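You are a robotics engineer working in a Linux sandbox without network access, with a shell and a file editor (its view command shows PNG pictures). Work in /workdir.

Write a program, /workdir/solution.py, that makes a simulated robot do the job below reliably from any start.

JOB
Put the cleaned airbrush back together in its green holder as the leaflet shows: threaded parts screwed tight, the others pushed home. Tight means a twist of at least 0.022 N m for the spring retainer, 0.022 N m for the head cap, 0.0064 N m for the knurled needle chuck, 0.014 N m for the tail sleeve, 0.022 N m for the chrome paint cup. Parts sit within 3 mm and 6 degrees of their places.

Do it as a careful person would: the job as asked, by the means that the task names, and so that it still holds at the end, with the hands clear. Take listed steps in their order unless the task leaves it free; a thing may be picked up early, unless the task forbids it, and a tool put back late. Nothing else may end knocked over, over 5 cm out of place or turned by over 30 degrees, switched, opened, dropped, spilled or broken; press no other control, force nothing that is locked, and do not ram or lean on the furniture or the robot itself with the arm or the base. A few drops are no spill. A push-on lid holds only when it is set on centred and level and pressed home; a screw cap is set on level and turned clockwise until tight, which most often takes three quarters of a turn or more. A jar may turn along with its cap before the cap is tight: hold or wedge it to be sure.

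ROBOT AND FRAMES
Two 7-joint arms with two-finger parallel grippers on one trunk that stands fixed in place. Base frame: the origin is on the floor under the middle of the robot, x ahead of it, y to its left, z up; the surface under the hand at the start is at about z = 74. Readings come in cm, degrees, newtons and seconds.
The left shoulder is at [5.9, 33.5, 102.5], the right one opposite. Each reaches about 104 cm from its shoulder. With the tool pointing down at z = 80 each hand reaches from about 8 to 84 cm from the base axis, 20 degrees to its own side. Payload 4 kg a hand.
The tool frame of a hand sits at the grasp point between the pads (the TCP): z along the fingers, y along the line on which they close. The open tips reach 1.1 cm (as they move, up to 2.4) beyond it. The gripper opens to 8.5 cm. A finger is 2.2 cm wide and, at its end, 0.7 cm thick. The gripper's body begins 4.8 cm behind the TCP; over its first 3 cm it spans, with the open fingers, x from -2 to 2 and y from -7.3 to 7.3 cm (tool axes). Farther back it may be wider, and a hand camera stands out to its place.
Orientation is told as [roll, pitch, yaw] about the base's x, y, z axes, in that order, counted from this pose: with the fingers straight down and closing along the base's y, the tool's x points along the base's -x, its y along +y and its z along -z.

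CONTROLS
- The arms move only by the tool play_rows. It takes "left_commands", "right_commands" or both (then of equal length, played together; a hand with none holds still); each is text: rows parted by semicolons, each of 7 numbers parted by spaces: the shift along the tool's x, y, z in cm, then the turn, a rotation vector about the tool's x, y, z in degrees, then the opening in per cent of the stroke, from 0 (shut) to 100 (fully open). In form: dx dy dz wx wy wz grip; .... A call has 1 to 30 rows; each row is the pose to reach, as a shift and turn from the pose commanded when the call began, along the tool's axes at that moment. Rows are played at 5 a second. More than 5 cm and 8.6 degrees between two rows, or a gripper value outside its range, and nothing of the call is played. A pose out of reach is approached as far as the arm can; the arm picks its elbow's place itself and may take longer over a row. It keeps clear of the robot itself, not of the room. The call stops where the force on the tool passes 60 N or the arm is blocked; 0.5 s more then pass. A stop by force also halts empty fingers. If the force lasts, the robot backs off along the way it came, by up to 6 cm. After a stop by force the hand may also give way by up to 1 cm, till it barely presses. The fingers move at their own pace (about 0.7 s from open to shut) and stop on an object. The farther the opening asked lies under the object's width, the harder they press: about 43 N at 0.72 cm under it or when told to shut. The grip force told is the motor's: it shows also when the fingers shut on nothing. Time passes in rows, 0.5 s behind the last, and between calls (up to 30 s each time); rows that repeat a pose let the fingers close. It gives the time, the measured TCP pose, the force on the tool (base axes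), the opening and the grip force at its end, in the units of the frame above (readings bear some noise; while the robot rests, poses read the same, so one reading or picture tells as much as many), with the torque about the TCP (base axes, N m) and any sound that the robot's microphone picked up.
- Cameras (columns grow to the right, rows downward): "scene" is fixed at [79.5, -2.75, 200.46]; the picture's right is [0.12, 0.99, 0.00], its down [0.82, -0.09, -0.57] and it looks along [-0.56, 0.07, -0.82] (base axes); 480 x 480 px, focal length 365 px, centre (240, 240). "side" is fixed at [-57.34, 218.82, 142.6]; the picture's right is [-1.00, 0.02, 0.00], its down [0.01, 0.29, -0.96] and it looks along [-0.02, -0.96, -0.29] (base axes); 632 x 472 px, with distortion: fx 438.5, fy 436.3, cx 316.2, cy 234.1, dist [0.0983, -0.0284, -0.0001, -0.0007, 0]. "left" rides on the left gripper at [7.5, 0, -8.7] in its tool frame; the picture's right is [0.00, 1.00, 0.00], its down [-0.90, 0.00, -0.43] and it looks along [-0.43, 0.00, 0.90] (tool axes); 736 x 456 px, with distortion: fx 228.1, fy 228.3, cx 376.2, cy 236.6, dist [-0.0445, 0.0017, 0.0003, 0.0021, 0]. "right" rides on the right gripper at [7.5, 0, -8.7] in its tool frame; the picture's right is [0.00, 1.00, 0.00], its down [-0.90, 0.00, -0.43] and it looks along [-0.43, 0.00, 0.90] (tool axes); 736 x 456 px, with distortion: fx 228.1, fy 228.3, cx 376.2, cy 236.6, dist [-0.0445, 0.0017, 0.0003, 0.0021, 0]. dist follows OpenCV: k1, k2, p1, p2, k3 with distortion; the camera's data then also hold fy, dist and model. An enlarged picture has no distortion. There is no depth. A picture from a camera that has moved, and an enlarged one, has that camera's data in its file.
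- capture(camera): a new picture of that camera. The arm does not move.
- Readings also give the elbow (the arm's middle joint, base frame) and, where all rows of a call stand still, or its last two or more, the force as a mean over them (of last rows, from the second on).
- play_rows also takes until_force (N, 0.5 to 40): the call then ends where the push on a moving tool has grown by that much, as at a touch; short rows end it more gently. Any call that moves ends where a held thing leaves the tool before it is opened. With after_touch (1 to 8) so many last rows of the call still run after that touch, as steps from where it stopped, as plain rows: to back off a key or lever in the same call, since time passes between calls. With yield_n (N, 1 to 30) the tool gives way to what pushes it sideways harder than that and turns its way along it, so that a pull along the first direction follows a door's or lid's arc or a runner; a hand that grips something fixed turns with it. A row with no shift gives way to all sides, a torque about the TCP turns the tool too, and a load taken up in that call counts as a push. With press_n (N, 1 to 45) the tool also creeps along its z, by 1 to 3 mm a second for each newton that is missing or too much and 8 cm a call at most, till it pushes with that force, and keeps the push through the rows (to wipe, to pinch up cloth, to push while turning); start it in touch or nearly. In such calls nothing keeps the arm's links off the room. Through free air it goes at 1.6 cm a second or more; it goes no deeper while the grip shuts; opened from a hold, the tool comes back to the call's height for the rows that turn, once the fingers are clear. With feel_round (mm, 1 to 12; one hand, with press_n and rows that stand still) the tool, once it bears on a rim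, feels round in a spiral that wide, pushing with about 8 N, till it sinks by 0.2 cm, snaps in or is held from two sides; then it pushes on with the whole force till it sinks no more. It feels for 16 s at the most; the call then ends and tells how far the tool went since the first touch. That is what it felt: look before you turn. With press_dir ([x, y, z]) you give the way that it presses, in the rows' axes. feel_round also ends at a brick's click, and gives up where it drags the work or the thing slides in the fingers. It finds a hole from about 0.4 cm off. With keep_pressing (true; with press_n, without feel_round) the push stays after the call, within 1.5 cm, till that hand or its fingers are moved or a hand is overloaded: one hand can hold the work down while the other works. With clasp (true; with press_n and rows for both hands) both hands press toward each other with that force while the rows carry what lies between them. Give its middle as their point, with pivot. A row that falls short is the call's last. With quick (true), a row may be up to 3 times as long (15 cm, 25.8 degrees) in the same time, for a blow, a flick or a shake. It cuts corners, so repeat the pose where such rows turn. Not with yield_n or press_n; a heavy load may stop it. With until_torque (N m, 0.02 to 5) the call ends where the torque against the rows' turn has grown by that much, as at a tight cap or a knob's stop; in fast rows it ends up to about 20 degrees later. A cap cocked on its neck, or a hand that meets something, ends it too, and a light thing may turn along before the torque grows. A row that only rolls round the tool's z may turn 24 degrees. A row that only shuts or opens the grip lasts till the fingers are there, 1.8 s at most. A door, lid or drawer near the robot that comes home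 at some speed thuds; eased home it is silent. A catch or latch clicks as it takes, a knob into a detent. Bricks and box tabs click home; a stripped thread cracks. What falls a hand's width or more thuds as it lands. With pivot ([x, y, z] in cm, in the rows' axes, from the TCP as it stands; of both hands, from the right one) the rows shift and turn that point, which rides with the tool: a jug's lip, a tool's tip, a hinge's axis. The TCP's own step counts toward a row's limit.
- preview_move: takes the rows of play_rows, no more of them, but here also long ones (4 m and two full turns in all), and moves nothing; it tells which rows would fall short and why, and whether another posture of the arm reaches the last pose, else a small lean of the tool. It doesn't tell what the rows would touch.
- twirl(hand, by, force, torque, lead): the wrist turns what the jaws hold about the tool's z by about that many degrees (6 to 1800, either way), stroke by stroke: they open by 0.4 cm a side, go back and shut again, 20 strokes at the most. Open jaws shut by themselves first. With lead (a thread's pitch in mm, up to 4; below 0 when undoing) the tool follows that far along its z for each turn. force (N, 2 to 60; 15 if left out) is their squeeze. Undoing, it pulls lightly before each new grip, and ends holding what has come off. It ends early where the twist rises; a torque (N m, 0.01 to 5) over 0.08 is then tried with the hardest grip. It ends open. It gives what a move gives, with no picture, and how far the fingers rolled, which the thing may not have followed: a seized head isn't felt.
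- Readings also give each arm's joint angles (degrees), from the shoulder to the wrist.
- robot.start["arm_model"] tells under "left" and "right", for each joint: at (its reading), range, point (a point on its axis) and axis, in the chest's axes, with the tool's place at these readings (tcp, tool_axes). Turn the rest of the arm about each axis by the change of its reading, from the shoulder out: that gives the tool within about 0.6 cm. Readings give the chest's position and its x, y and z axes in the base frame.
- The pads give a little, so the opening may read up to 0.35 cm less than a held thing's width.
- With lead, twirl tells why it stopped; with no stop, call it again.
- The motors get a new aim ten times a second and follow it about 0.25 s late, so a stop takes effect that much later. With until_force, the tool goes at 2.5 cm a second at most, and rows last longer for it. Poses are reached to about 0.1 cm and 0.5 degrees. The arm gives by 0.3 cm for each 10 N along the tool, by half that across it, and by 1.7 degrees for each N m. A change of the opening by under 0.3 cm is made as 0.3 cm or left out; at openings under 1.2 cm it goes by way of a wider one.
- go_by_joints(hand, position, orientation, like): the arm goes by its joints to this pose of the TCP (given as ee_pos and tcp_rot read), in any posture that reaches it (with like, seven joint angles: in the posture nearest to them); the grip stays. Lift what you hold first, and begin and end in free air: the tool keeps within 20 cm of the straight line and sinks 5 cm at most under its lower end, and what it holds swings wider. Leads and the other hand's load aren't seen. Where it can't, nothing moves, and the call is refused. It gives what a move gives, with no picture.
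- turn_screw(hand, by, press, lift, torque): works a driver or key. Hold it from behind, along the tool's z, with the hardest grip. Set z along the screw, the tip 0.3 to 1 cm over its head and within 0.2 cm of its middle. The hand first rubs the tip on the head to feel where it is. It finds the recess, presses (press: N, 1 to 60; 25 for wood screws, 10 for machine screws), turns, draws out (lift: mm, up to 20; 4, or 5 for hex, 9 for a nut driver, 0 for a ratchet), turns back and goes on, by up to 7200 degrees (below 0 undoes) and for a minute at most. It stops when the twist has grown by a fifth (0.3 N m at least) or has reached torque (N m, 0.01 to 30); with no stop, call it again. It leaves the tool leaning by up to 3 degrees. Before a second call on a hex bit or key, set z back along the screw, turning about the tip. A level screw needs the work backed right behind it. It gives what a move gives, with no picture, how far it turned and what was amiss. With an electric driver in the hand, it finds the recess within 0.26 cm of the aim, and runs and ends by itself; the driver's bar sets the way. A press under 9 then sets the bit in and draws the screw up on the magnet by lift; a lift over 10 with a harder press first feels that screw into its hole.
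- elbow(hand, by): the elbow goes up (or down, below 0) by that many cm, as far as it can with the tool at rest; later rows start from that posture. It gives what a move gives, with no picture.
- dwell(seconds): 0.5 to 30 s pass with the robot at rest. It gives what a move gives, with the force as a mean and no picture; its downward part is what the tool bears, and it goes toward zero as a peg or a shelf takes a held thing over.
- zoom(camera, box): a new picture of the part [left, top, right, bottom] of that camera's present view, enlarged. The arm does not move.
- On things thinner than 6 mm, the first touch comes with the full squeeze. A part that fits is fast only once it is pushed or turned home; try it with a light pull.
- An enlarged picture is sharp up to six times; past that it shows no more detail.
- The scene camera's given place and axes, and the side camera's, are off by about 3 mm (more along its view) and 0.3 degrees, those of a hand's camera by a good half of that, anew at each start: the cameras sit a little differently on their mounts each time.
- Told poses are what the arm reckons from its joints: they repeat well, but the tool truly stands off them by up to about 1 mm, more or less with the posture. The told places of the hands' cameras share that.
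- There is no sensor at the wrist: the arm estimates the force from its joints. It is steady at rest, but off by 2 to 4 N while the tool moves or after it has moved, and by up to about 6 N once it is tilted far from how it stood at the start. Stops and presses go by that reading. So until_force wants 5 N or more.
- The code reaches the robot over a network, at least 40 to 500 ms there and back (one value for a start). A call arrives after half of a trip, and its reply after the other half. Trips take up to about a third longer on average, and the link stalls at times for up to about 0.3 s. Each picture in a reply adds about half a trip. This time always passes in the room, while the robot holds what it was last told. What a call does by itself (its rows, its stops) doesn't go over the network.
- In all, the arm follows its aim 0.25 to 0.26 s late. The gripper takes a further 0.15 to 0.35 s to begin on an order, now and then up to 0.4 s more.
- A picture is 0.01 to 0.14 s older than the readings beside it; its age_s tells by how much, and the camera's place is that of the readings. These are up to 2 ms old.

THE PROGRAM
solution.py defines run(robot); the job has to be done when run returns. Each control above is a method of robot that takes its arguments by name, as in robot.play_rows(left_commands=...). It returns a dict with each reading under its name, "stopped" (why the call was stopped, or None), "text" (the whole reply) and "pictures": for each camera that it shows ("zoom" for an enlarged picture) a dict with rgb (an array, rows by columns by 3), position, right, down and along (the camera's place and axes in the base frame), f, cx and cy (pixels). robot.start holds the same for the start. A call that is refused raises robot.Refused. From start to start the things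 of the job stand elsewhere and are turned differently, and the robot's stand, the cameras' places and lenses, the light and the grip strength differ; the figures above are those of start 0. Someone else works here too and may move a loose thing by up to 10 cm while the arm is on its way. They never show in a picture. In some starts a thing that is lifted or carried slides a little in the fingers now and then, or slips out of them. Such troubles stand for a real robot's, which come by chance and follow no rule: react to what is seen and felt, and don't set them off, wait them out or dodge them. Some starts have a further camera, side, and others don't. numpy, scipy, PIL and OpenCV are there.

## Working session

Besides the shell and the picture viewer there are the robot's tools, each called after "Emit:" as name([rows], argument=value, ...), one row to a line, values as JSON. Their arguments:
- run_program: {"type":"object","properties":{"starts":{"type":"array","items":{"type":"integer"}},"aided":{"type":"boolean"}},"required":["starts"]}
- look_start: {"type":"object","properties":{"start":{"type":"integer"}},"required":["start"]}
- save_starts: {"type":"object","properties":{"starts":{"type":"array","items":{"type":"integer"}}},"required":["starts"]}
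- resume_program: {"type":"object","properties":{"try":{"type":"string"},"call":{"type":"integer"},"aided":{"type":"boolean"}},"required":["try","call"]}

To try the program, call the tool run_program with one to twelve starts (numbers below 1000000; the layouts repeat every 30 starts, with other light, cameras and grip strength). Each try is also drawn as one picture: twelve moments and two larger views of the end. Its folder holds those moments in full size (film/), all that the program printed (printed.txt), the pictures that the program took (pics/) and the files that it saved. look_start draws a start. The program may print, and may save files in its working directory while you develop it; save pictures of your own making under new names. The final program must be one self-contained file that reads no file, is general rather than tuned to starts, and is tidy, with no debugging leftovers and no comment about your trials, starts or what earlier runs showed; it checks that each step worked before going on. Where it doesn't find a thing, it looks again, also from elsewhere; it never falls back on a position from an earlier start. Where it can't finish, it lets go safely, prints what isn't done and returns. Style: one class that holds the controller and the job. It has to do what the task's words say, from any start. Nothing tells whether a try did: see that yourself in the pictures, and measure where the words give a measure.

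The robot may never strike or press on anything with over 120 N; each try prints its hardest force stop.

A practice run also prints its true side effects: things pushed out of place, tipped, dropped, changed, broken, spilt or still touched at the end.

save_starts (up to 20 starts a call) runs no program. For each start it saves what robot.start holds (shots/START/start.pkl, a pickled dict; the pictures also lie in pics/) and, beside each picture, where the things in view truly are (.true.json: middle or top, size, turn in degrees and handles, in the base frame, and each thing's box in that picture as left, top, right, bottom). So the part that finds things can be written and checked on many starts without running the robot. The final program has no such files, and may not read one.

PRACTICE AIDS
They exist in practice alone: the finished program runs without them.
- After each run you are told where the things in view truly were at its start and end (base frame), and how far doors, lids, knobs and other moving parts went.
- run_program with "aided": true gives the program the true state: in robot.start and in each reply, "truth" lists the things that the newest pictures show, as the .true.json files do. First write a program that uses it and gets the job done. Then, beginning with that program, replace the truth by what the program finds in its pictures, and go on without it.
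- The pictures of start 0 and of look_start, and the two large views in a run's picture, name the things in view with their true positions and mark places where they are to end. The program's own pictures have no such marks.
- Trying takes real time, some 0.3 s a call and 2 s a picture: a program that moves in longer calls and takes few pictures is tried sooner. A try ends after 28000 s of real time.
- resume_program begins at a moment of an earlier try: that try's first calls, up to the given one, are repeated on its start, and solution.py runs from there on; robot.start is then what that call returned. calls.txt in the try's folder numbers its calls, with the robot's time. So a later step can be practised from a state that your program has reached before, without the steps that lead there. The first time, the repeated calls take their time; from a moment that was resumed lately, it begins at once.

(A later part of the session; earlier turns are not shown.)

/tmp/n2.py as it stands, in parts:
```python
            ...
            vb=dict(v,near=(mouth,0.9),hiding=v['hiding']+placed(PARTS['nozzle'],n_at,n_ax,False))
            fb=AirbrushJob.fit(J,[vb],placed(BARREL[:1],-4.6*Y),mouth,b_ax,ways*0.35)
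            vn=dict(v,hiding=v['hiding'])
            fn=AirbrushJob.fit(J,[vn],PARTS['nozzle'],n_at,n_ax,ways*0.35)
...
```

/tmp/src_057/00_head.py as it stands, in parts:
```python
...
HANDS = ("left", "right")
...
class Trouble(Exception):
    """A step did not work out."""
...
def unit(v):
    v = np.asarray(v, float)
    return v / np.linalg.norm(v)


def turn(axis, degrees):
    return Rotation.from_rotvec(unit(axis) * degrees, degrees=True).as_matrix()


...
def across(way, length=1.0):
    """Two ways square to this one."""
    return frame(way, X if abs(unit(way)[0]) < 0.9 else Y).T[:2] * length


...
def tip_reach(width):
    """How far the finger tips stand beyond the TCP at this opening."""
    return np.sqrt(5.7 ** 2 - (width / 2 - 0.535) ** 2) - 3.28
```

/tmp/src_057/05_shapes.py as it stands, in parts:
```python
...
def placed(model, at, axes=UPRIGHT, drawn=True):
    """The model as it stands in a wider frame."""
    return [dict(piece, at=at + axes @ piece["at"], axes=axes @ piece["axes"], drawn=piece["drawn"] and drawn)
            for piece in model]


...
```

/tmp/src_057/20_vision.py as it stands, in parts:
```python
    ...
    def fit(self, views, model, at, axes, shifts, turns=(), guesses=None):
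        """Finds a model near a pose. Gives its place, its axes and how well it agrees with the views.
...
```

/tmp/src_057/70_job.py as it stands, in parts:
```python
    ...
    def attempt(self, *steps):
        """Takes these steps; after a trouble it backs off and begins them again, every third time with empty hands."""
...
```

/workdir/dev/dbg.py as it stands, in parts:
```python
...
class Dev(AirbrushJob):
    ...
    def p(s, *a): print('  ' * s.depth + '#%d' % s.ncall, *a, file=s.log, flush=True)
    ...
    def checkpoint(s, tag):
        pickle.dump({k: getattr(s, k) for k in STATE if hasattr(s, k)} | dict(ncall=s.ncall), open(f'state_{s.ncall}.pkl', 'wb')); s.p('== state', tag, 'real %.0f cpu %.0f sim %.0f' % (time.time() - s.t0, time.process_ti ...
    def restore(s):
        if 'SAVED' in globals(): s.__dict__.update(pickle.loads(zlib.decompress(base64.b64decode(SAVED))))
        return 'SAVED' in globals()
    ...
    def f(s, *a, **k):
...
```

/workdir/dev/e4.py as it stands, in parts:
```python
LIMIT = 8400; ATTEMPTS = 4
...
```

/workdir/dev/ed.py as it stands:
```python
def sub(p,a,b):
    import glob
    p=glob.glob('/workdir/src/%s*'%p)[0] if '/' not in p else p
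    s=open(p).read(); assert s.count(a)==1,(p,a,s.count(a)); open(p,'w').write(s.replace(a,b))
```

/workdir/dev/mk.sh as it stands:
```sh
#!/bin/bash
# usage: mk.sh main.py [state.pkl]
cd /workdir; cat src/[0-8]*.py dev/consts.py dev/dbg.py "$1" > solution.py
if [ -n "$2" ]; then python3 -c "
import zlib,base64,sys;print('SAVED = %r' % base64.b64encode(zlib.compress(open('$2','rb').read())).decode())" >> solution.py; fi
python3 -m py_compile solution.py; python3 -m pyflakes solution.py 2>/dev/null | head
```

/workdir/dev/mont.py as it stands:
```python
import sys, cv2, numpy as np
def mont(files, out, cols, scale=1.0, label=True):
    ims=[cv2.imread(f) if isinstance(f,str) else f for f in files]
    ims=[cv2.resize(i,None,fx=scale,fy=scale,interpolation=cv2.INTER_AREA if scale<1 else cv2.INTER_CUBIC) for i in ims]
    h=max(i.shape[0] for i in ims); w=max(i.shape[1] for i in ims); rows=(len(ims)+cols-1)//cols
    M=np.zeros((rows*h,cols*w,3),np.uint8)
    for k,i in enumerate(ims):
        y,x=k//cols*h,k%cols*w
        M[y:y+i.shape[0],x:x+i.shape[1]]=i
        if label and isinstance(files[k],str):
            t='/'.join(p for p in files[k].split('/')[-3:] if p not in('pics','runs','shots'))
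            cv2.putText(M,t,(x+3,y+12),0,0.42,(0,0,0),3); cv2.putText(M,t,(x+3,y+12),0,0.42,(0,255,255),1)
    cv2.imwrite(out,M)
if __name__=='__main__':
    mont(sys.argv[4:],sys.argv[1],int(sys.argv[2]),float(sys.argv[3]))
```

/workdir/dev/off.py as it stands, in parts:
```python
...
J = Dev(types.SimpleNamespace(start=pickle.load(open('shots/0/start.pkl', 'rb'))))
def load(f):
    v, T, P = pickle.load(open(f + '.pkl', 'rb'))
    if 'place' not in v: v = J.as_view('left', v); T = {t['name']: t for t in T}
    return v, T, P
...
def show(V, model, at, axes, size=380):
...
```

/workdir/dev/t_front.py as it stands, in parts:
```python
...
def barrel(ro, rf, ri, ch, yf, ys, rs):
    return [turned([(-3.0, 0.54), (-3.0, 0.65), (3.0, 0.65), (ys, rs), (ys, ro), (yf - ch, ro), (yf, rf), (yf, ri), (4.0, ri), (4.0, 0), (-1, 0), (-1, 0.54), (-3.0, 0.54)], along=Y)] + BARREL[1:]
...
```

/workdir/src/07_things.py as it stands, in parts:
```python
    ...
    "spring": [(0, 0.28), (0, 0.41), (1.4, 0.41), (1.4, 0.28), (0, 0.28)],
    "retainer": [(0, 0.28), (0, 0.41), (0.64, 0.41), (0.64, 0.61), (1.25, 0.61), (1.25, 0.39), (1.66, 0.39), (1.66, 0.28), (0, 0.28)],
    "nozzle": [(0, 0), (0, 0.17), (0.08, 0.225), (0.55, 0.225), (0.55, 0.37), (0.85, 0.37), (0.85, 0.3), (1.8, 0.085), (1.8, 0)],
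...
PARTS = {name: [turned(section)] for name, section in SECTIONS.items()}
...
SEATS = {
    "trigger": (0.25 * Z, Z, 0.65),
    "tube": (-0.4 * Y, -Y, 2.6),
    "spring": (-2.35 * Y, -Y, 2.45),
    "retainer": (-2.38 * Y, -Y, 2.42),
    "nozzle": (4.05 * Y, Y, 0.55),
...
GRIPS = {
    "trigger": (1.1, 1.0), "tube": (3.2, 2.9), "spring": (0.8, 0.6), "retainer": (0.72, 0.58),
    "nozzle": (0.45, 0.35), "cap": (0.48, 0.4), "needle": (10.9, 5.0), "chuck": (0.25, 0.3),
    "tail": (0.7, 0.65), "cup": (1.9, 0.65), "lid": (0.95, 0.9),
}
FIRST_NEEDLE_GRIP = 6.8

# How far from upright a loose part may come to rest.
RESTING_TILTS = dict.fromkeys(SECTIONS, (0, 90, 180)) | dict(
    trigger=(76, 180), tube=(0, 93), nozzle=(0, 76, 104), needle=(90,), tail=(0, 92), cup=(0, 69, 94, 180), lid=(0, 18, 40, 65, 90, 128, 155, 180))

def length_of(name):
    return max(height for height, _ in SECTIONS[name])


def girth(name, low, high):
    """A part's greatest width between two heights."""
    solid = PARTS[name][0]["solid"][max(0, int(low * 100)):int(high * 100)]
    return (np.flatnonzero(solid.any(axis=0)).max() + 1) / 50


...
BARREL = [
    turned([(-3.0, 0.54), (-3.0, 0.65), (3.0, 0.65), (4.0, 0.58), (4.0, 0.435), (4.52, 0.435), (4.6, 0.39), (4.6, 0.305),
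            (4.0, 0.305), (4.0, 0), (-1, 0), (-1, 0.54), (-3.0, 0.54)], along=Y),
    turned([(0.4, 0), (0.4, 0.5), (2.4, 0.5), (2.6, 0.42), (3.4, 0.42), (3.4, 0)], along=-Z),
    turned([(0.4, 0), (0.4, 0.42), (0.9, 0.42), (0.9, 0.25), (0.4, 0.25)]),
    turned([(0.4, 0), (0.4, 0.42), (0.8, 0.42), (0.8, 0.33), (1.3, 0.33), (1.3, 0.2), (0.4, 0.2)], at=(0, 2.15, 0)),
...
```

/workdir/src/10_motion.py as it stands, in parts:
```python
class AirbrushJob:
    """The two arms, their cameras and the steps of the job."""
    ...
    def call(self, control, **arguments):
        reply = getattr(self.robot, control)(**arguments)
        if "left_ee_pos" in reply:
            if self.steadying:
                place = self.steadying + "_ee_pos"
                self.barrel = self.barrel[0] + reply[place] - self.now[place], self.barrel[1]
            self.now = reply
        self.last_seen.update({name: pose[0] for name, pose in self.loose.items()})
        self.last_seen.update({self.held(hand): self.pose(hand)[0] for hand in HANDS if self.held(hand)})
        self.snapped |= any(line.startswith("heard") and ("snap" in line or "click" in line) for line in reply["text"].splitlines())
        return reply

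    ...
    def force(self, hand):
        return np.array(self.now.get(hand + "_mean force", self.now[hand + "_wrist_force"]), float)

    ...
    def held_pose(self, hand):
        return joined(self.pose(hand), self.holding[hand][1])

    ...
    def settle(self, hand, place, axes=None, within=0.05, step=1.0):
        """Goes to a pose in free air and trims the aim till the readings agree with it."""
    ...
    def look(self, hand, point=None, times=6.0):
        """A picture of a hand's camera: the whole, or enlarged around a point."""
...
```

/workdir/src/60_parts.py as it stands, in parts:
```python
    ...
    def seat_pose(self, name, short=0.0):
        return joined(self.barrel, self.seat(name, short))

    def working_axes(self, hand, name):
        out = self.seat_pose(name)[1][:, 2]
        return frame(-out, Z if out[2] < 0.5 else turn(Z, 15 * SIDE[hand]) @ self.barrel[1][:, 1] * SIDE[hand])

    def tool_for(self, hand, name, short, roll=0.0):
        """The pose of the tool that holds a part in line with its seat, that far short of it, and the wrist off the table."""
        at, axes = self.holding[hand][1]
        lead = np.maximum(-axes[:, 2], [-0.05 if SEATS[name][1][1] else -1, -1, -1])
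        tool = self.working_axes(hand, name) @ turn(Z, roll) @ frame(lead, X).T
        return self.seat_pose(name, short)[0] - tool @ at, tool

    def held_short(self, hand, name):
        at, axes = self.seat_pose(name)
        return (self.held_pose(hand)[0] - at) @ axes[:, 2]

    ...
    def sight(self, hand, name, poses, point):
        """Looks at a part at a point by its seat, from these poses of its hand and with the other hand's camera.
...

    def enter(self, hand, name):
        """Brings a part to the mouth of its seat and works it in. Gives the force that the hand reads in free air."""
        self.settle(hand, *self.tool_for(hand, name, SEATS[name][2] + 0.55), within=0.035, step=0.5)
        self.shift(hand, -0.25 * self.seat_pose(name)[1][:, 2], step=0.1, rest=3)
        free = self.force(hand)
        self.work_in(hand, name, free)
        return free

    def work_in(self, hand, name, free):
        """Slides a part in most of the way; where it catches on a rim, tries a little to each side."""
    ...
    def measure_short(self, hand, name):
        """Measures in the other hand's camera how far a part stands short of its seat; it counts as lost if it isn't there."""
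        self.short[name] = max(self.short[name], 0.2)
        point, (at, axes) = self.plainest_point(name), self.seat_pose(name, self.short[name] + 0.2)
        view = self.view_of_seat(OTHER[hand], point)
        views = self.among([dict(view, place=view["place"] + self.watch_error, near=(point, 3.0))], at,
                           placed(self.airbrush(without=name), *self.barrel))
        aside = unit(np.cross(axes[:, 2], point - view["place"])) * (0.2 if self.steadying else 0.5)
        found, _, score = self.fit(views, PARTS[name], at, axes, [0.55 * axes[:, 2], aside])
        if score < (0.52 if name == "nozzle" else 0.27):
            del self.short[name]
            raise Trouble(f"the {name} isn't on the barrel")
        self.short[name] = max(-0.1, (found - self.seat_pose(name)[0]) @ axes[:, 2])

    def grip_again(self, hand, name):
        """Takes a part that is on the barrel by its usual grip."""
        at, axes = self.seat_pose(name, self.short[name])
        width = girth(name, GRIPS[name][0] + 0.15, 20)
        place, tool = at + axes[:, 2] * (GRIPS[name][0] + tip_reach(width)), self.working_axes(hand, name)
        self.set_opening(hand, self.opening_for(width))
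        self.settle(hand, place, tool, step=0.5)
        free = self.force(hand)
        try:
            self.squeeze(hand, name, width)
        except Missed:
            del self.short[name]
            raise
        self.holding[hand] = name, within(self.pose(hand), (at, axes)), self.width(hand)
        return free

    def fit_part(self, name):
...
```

View /workdir/v/a.png

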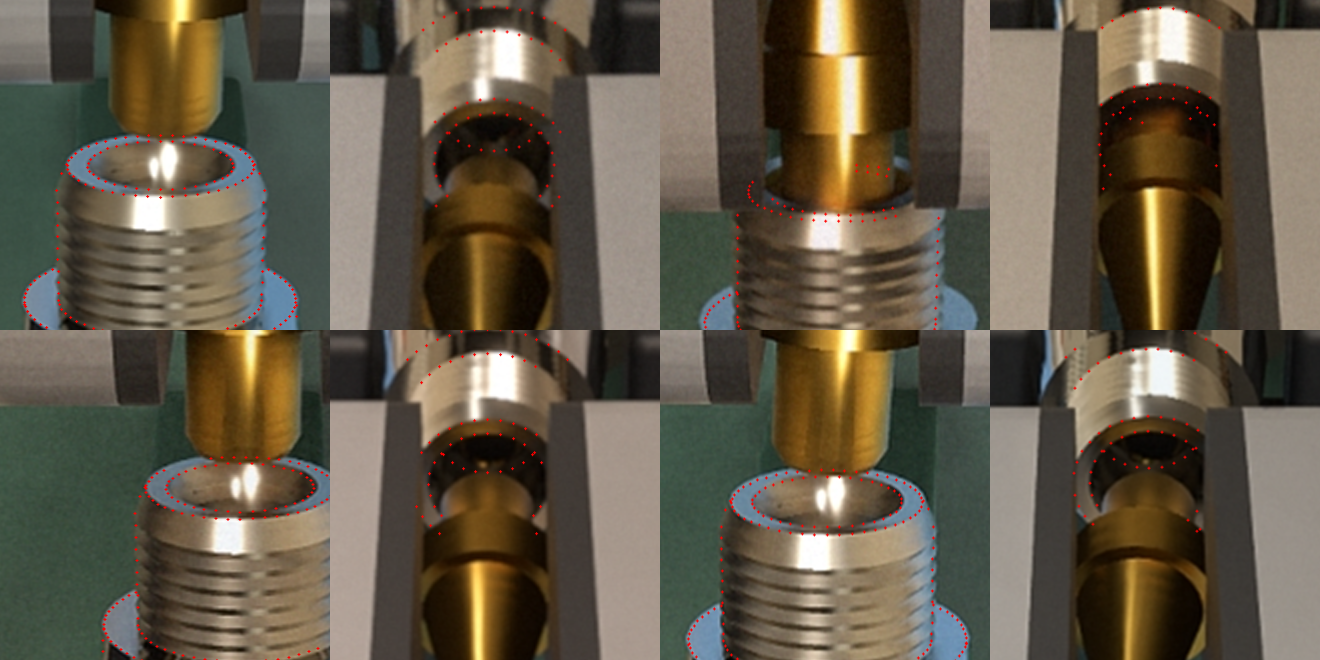

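```bash
cd /workdir; cat > /tmp/ed2.py <<'E'
exec(open('dev/ed.py').read())
sub('60_', '''    def enter(self, hand, name):
        """Brings a part to the mouth of its seat and works it in. Gives the force that the hand reads in free air."""
        self.settle(hand, *self.tool_for(hand, name, SEATS[name][2] + 0.55), within=0.035, step=0.5)
        self.shift(hand, -0.25 * self.seat_pose(name)[1][:, 2], step=0.1, rest=3)
        free = self.force(hand)
        self.work_in(hand, name, free)
        return free
''', '''    def come_near(self, hand, name, gap):
        """Brings a part to that gap before the mouth of its seat. Gives the force that the hand reads there, in free air."""
        self.settle(hand, *self.tool_for(hand, name, SEATS[name][2] + gap + 0.25), within=0.035, step=0.5)
        self.shift(hand, -0.25 * self.seat_pose(name)[1][:, 2], step=0.1, rest=3)
        return self.force(hand)

    def sight_mouth(self, hand, name):
        """Trims the barrel's place till a held part stands to the mouth of its seat just as both cameras show."""
        mouth, part = self.seat_pose(name, SEATS[name][2])[0], self.held_pose(hand)
        ways, errors = [], []
        for camera in HANDS:
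            view = self.look(camera, mouth)
            aside = across(mouth - view["place"], 0.35)
            behind = dict(view, near=(mouth, 0.9), hiding=view["hiding"] + placed(PARTS[name], *part, False))
            seat = self.fit([behind], BARREL, *self.barrel, aside)
            found = self.fit([dict(view, near=(part[0], 1.0))], PARTS[name], *part, aside)
            if min(seat[2], found[2]) < 0.3:
                raise Trouble(f"the {name} doesn't show before its seat")
            ways.extend(aside)
            errors.extend(aside @ (seat[0] - self.barrel[0] - found[0] + part[0]))
        self.barrel = self.barrel[0] + np.linalg.lstsq(ways, errors, rcond=None)[0], self.barrel[1]

    def steer_in(self, hand, name, offset, free):
        """Moves a part on in short steps, each trimmed to keep it that far off the line of its seat. Tells whether it gets in."""
        out = self.seat_pose(name)[1][:, 2]
        for _ in range(24):
            short = self.held_short(hand, name)
            if short < SEATS[name][2] or (self.force(hand) - free) @ out > 6:
                break
            error = (self.held_pose(hand)[0] - self.seat_pose(name, short)[0] - offset) * (short > NOZZLE_RIM - 0.06)
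            waiting = np.linalg.norm(error) > 0.02 and short < NOZZLE_RIM + 0.15
            self.shift(hand, -out * (0.015 if waiting else 0.08) - error, rest=2)
        return self.held_short(hand, name) < SEATS[name][2]

    def enter(self, hand, name):
        """Brings a part into its seat; the nozzle's bore is so narrow that it goes by sight. Gives the force read in free air."""
        if name != "nozzle":
            free = self.come_near(hand, name, 0.3)
            self.work_in(hand, name, free)
            return free
        for count in range(10):
            free = self.come_near(hand, name, 0.6)
            self.sight_mouth(hand, name)
            if self.steer_in(hand, name, 0.03 * (count > 1) * turn(self.barrel[1][:, 1], 135 * count) @ Z, free):
                self.short[name] = self.held_short(hand, name)
                return free
        raise Trouble(f"the {name} doesn't go in")
''')
sub('07_', '''FIRST_NEEDLE_GRIP = 6.8
''', '''FIRST_NEEDLE_GRIP = 6.8

# How short of its seat the nozzle bears on the rim if it misses the bore, and where it is held for a hard push: behind its collar.
NOZZLE_RIM, LAST_NOZZLE_GRIP = 0.72, 0.92
''')
sub('60_', '''        width = girth(name, GRIPS[name][0] + 0.15, 20)
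        place, tool = at + axes[:, 2] * (GRIPS[name][0] + tip_reach(width)), self.working_axes(hand, name)
''', '''        height = LAST_NOZZLE_GRIP if name == "nozzle" else GRIPS[name][0]
        width = girth(name, height + 0.15, 20)
        place, tool = at + axes[:, 2] * (height + tip_reach(width)), self.working_axes(hand, name)
''')
sub('60_', '''"""Takes a part that is on the barrel by its usual grip."""''', '''"""Takes a part that is on the barrel by the grip in which it goes all the way home."""''')
sub('60_', '''        found, _, score = self.fit(views, PARTS[name], at, axes, [0.55 * axes[:, 2], aside])
        if score < (0.52 if name == "nozzle" else 0.27):''', '''        skew = unit(point - view["place"]) * min(6, 12 / length_of(name))
        found, _, score = self.fit(views, PARTS[name], at, axes, [0.55 * axes[:, 2], aside], [skew])
        if score < 0.27:''')
E
python3 /tmp/ed2.py
sed -i "s/vn=dict(v,hiding=v\['hiding'\])/vn=dict(v,near=(n_at,1.0))/; s/placed(BARREL\[:1\],-4.6\*Y),mouth,b_ax,ways\*0.35)/BARREL,b,b_ax,ways*0.35); fb=(fb[0]+mouth-b,*fb[1:])/" /tmp/n2.py; python3 /tmp/n2.py | grep -v "^1 \|^3 "
cat > dev/e5.py <<'E'
ATTEMPTS = 2; LIMIT = 3300
LONG = ['tube', 'spring', 'retainer', 'nozzle']
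PLANS = {46.8: (LONG, ''), 44.1: (['tube', 'nozzle', 'cap'], ''), 44.5: (LONG, ''), 44.6: (['nozzle'], 'map'), 43.33: (['tube', 'nozzle'], 'weak'), 45.37: (['tube', 'nozzle'], 'weak'),
 49.46: (['nozzle', 'cap'], ''), 51.7: (['nozzle', 'cap'], ''), 50.81: (['nozzle'], 'map'), 40.85: (['nozzle'], 'map'), 52.03: (['nozzle'], 'map'), 37.63: (['nozzle'], 'map')}
def off(s, hand, name):
    d = s.held_pose(hand)[0] - s.seat_pose(name)[0]; return d @ s.barrel[1]
shift0 = Dev.shift
def shift(s, hand, by, **k):
    r = shift0(s, hand, by, **k)
    if hasattr(s, 'trail'): s.trail.append('%+.0f%+.0f@%.0f/%.0f' % (*(off(s, hand, 'nozzle')[[0, 2, 1]] * 100), (s.force(hand) - s.free) @ s.barrel[1][:, 1]))
    return r
Dev.shift = shift
def steer(s, hand, name, offset, free):
    s.trail, s.free = [], free
    try: r = AirbrushJob.steer_in(s, hand, name, offset, free)
    finally: t = s.trail; del s.trail
    s.p('STEER', (offset @ s.barrel[1])[[0, 2]], r, ' '.join(t)); return r
Dev.steer_in = steer
def mouth(s, hand, name):
    b = s.barrel[0]; AirbrushJob.sight_mouth(s, hand, name); s.p('MOUTH by', ((s.barrel[0] - b) @ s.barrel[1]).round(3).tolist(), 'at', off(s, hand, name).round(3).tolist())
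Dev.sight_mouth = mouth
enter0 = Dev.enter
def enter(s, hand, name):
    if name == 'nozzle' and MODE == 'map' and not hasattr(s, 'mapped'):
        s.mapped = 1
        for x, z in ((0, 0), (.03, 0), (-.03, 0), (0, .03), (0, -.03), (.05, .0), (-.05, 0), (0, .05), (0, -.05)):
            if time.time() - s.t0 > 2500: break
            free = s.come_near(hand, name, 0.6); s.sight_mouth(hand, name); s.steer_in(hand, name, s.barrel[1] @ [x, 0, z], free)
    return enter0(s, hand, name)
Dev.enter = enter
push0 = Dev.push_home
def push(s, hand, name, free, hardest):
    push0(s, hand, name, free, 9 if name == 'nozzle' and MODE and hardest == 18 else hardest)
Dev.push_home = push
def run(robot):
    global MODE
    j = Dev(robot); j.restore()
    plan, MODE = PLANS[round(robot.start['left_ee_pos'][0], 2)]
    try:
        j.attempt(j.get_ready); j.attempt(j.set_up)
        for name in plan:
            try: j.attempt(j.set_up, lambda: j.fit_part(name)); j.done.append(name)
            except Trouble: j.p('GAVE UP', name); break
    except BaseException as e:
        j.p(repr(e) if isinstance(e, SystemError) else traceback.format_exc()); print(repr(e)[:80])
    print('done', j.done); j.checkpoint('end')
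E
dev/mk.sh dev/e5.py
```

```text
0 step before at 0.059 -0.009 short 0.88 F 0.0 | seen x 0.054 z -0.010 short 0.86 res 0.005 [0.72 0.47 0.57 0.63]
0 step 3 at 0.023 -0.017 short 0.66 F 5.1 | seen x 0.033 z -0.023 short 0.72 res 0.003 [0.7  0.42 0.55 0.59]
0 step 6 at 0.024 -0.019 short 0.64 F 7.8 | seen x 0.032 z -0.021 short 0.72 res 0.001 [0.7  0.43 0.57 0.59]
7 feel before at 0.050 -0.038 short 0.85 F 0.0 | seen x 0.010 z -0.052 short 0.82 res 0.075 [0.38 0.42 0.63 0.68]
7 feel felt at 0.046 -0.011 short 0.56 F 8.7 | seen x 0.020 z -0.075 short 0.73 res 0.008 [0.6  0.26 0.57 0.5 ]
7 feel 10 at 0.061 0.006 short 0.55 F 11.6 | seen x -0.290 z -0.280 short 0.37 res 0.425 [0.6  0.22 0.56 0.51]
10 yield before at 0.041 -0.010 short 0.86 F 0.0 | seen x 0.054 z -0.027 short 0.81 res 0.007 [0.75 0.49 0.63 0.71]
10 yield yielded at 0.017 0.044 short 0.48 F 10.7 | seen x 0.045 z -0.077 short 0.70 res 0.030 [0.68 0.29 0.64 0.57]
10 yield 14 at 0.028 0.042 short 0.46 F 14.4 | seen x 0.046 z -0.072 short 0.70 res 0.025 [0.67 0.28 0.63 0.59]
13 step before at 0.040 0.019 short 0.90 F 0.0 | seen x 0.055 z -0.049 short 0.89 res 0.004 [0.67 0.54 0.66 0.66]
13 step 3 at 0.023 0.049 short 0.60 F 3.0 | seen x 0.006 z 0.004 short 0.68 res 0.006 [0.6  0.47 0.74 0.69]
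13 step 6 at -0.013 0.068 short 0.46 F 6.7 | seen x 0.005 z 0.003 short 0.57 res 0.006 [0.58 0.46 0.69 0.7 ]
18 spin before at 0.020 -0.017 short 0.89 F 0.0 | seen x 0.039 z -0.009 short 0.86 res 0.001 [0.74 0.45 0.58 0.69]
18 spin spun at 0.023 -0.018 short 0.46 F 7.5 | seen x 0.015 z -0.069 short 0.64 res 0.004 [0.69 0.26 0.58 0.45]
18 spin 10 at 0.014 -0.017 short 0.44 F 10.1 | seen x 0.017 z -0.066 short 0.65 res 0.002 [0.71 0.28 0.62 0.45]
```

```bash
cd /workdir; cat > /tmp/ed3.py <<'E'
exec(open('dev/ed.py').read())
sub('60_', '''            seat = self.fit([behind], BARREL, *self.barrel, aside)
            found = self.fit([dict(view, near=(part[0], 1.0))], PARTS[name], *part, aside)
''', '''            seat = self.fit([behind], placed(BARREL[:1], -self.seat(name, SEATS[name][2])[0]), mouth, self.barrel[1], aside)
            found = self.fit([view], PARTS[name], *part, aside)
''')
sub('60_', 'seat[0] - self.barrel[0] - found[0] + part[0]', 'seat[0] - mouth - found[0] + part[0]')
E
python3 /tmp/ed3.py; dev/mk.sh dev/e5.py; cat > /tmp/n3.py <<'E'
exec(open('/workdir/dev/off.py').read())
for s in (0,1,3,7,10,13,18):
    d=f'runs/056_start{s}'; E=[l for l in open(d+'/log.txt') if 'EXP' in l]; n=int(E[0].split()[0][1:])
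    st=max((f for f in glob.glob(d+'/state_*.pkl') if int(f.split('_')[-1][:-4])<=n),key=lambda f:int(f.split('_')[-1][:-4]))
    J.__dict__.update(pickle.load(open(st,'rb'))); W,T,P=load(d+'/w0'); O=load(d+'/o0')[0]
    J.pose=lambda h:P[h]; J.look=lambda h,*a:dict(W if h=='right' else O,edges={}); b=J.barrel[0]
    J.sight_mouth('left','nozzle'); print(s,((J.held_pose('left')[0]-J.seat_pose('nozzle')[0])@J.barrel[1]).round(3).tolist())
E
python3 /tmp/n3.py
```

```text
0 [0.052, 0.862, -0.011]
1 [0.015, 0.78, -0.026]
3 [-0.002, 0.848, -0.015]
7 [0.064, 0.838, -0.044]
10 [0.053, 0.816, -0.028]
13 [0.056, 0.894, -0.05]
18 [0.039, 0.864, -0.012]
```

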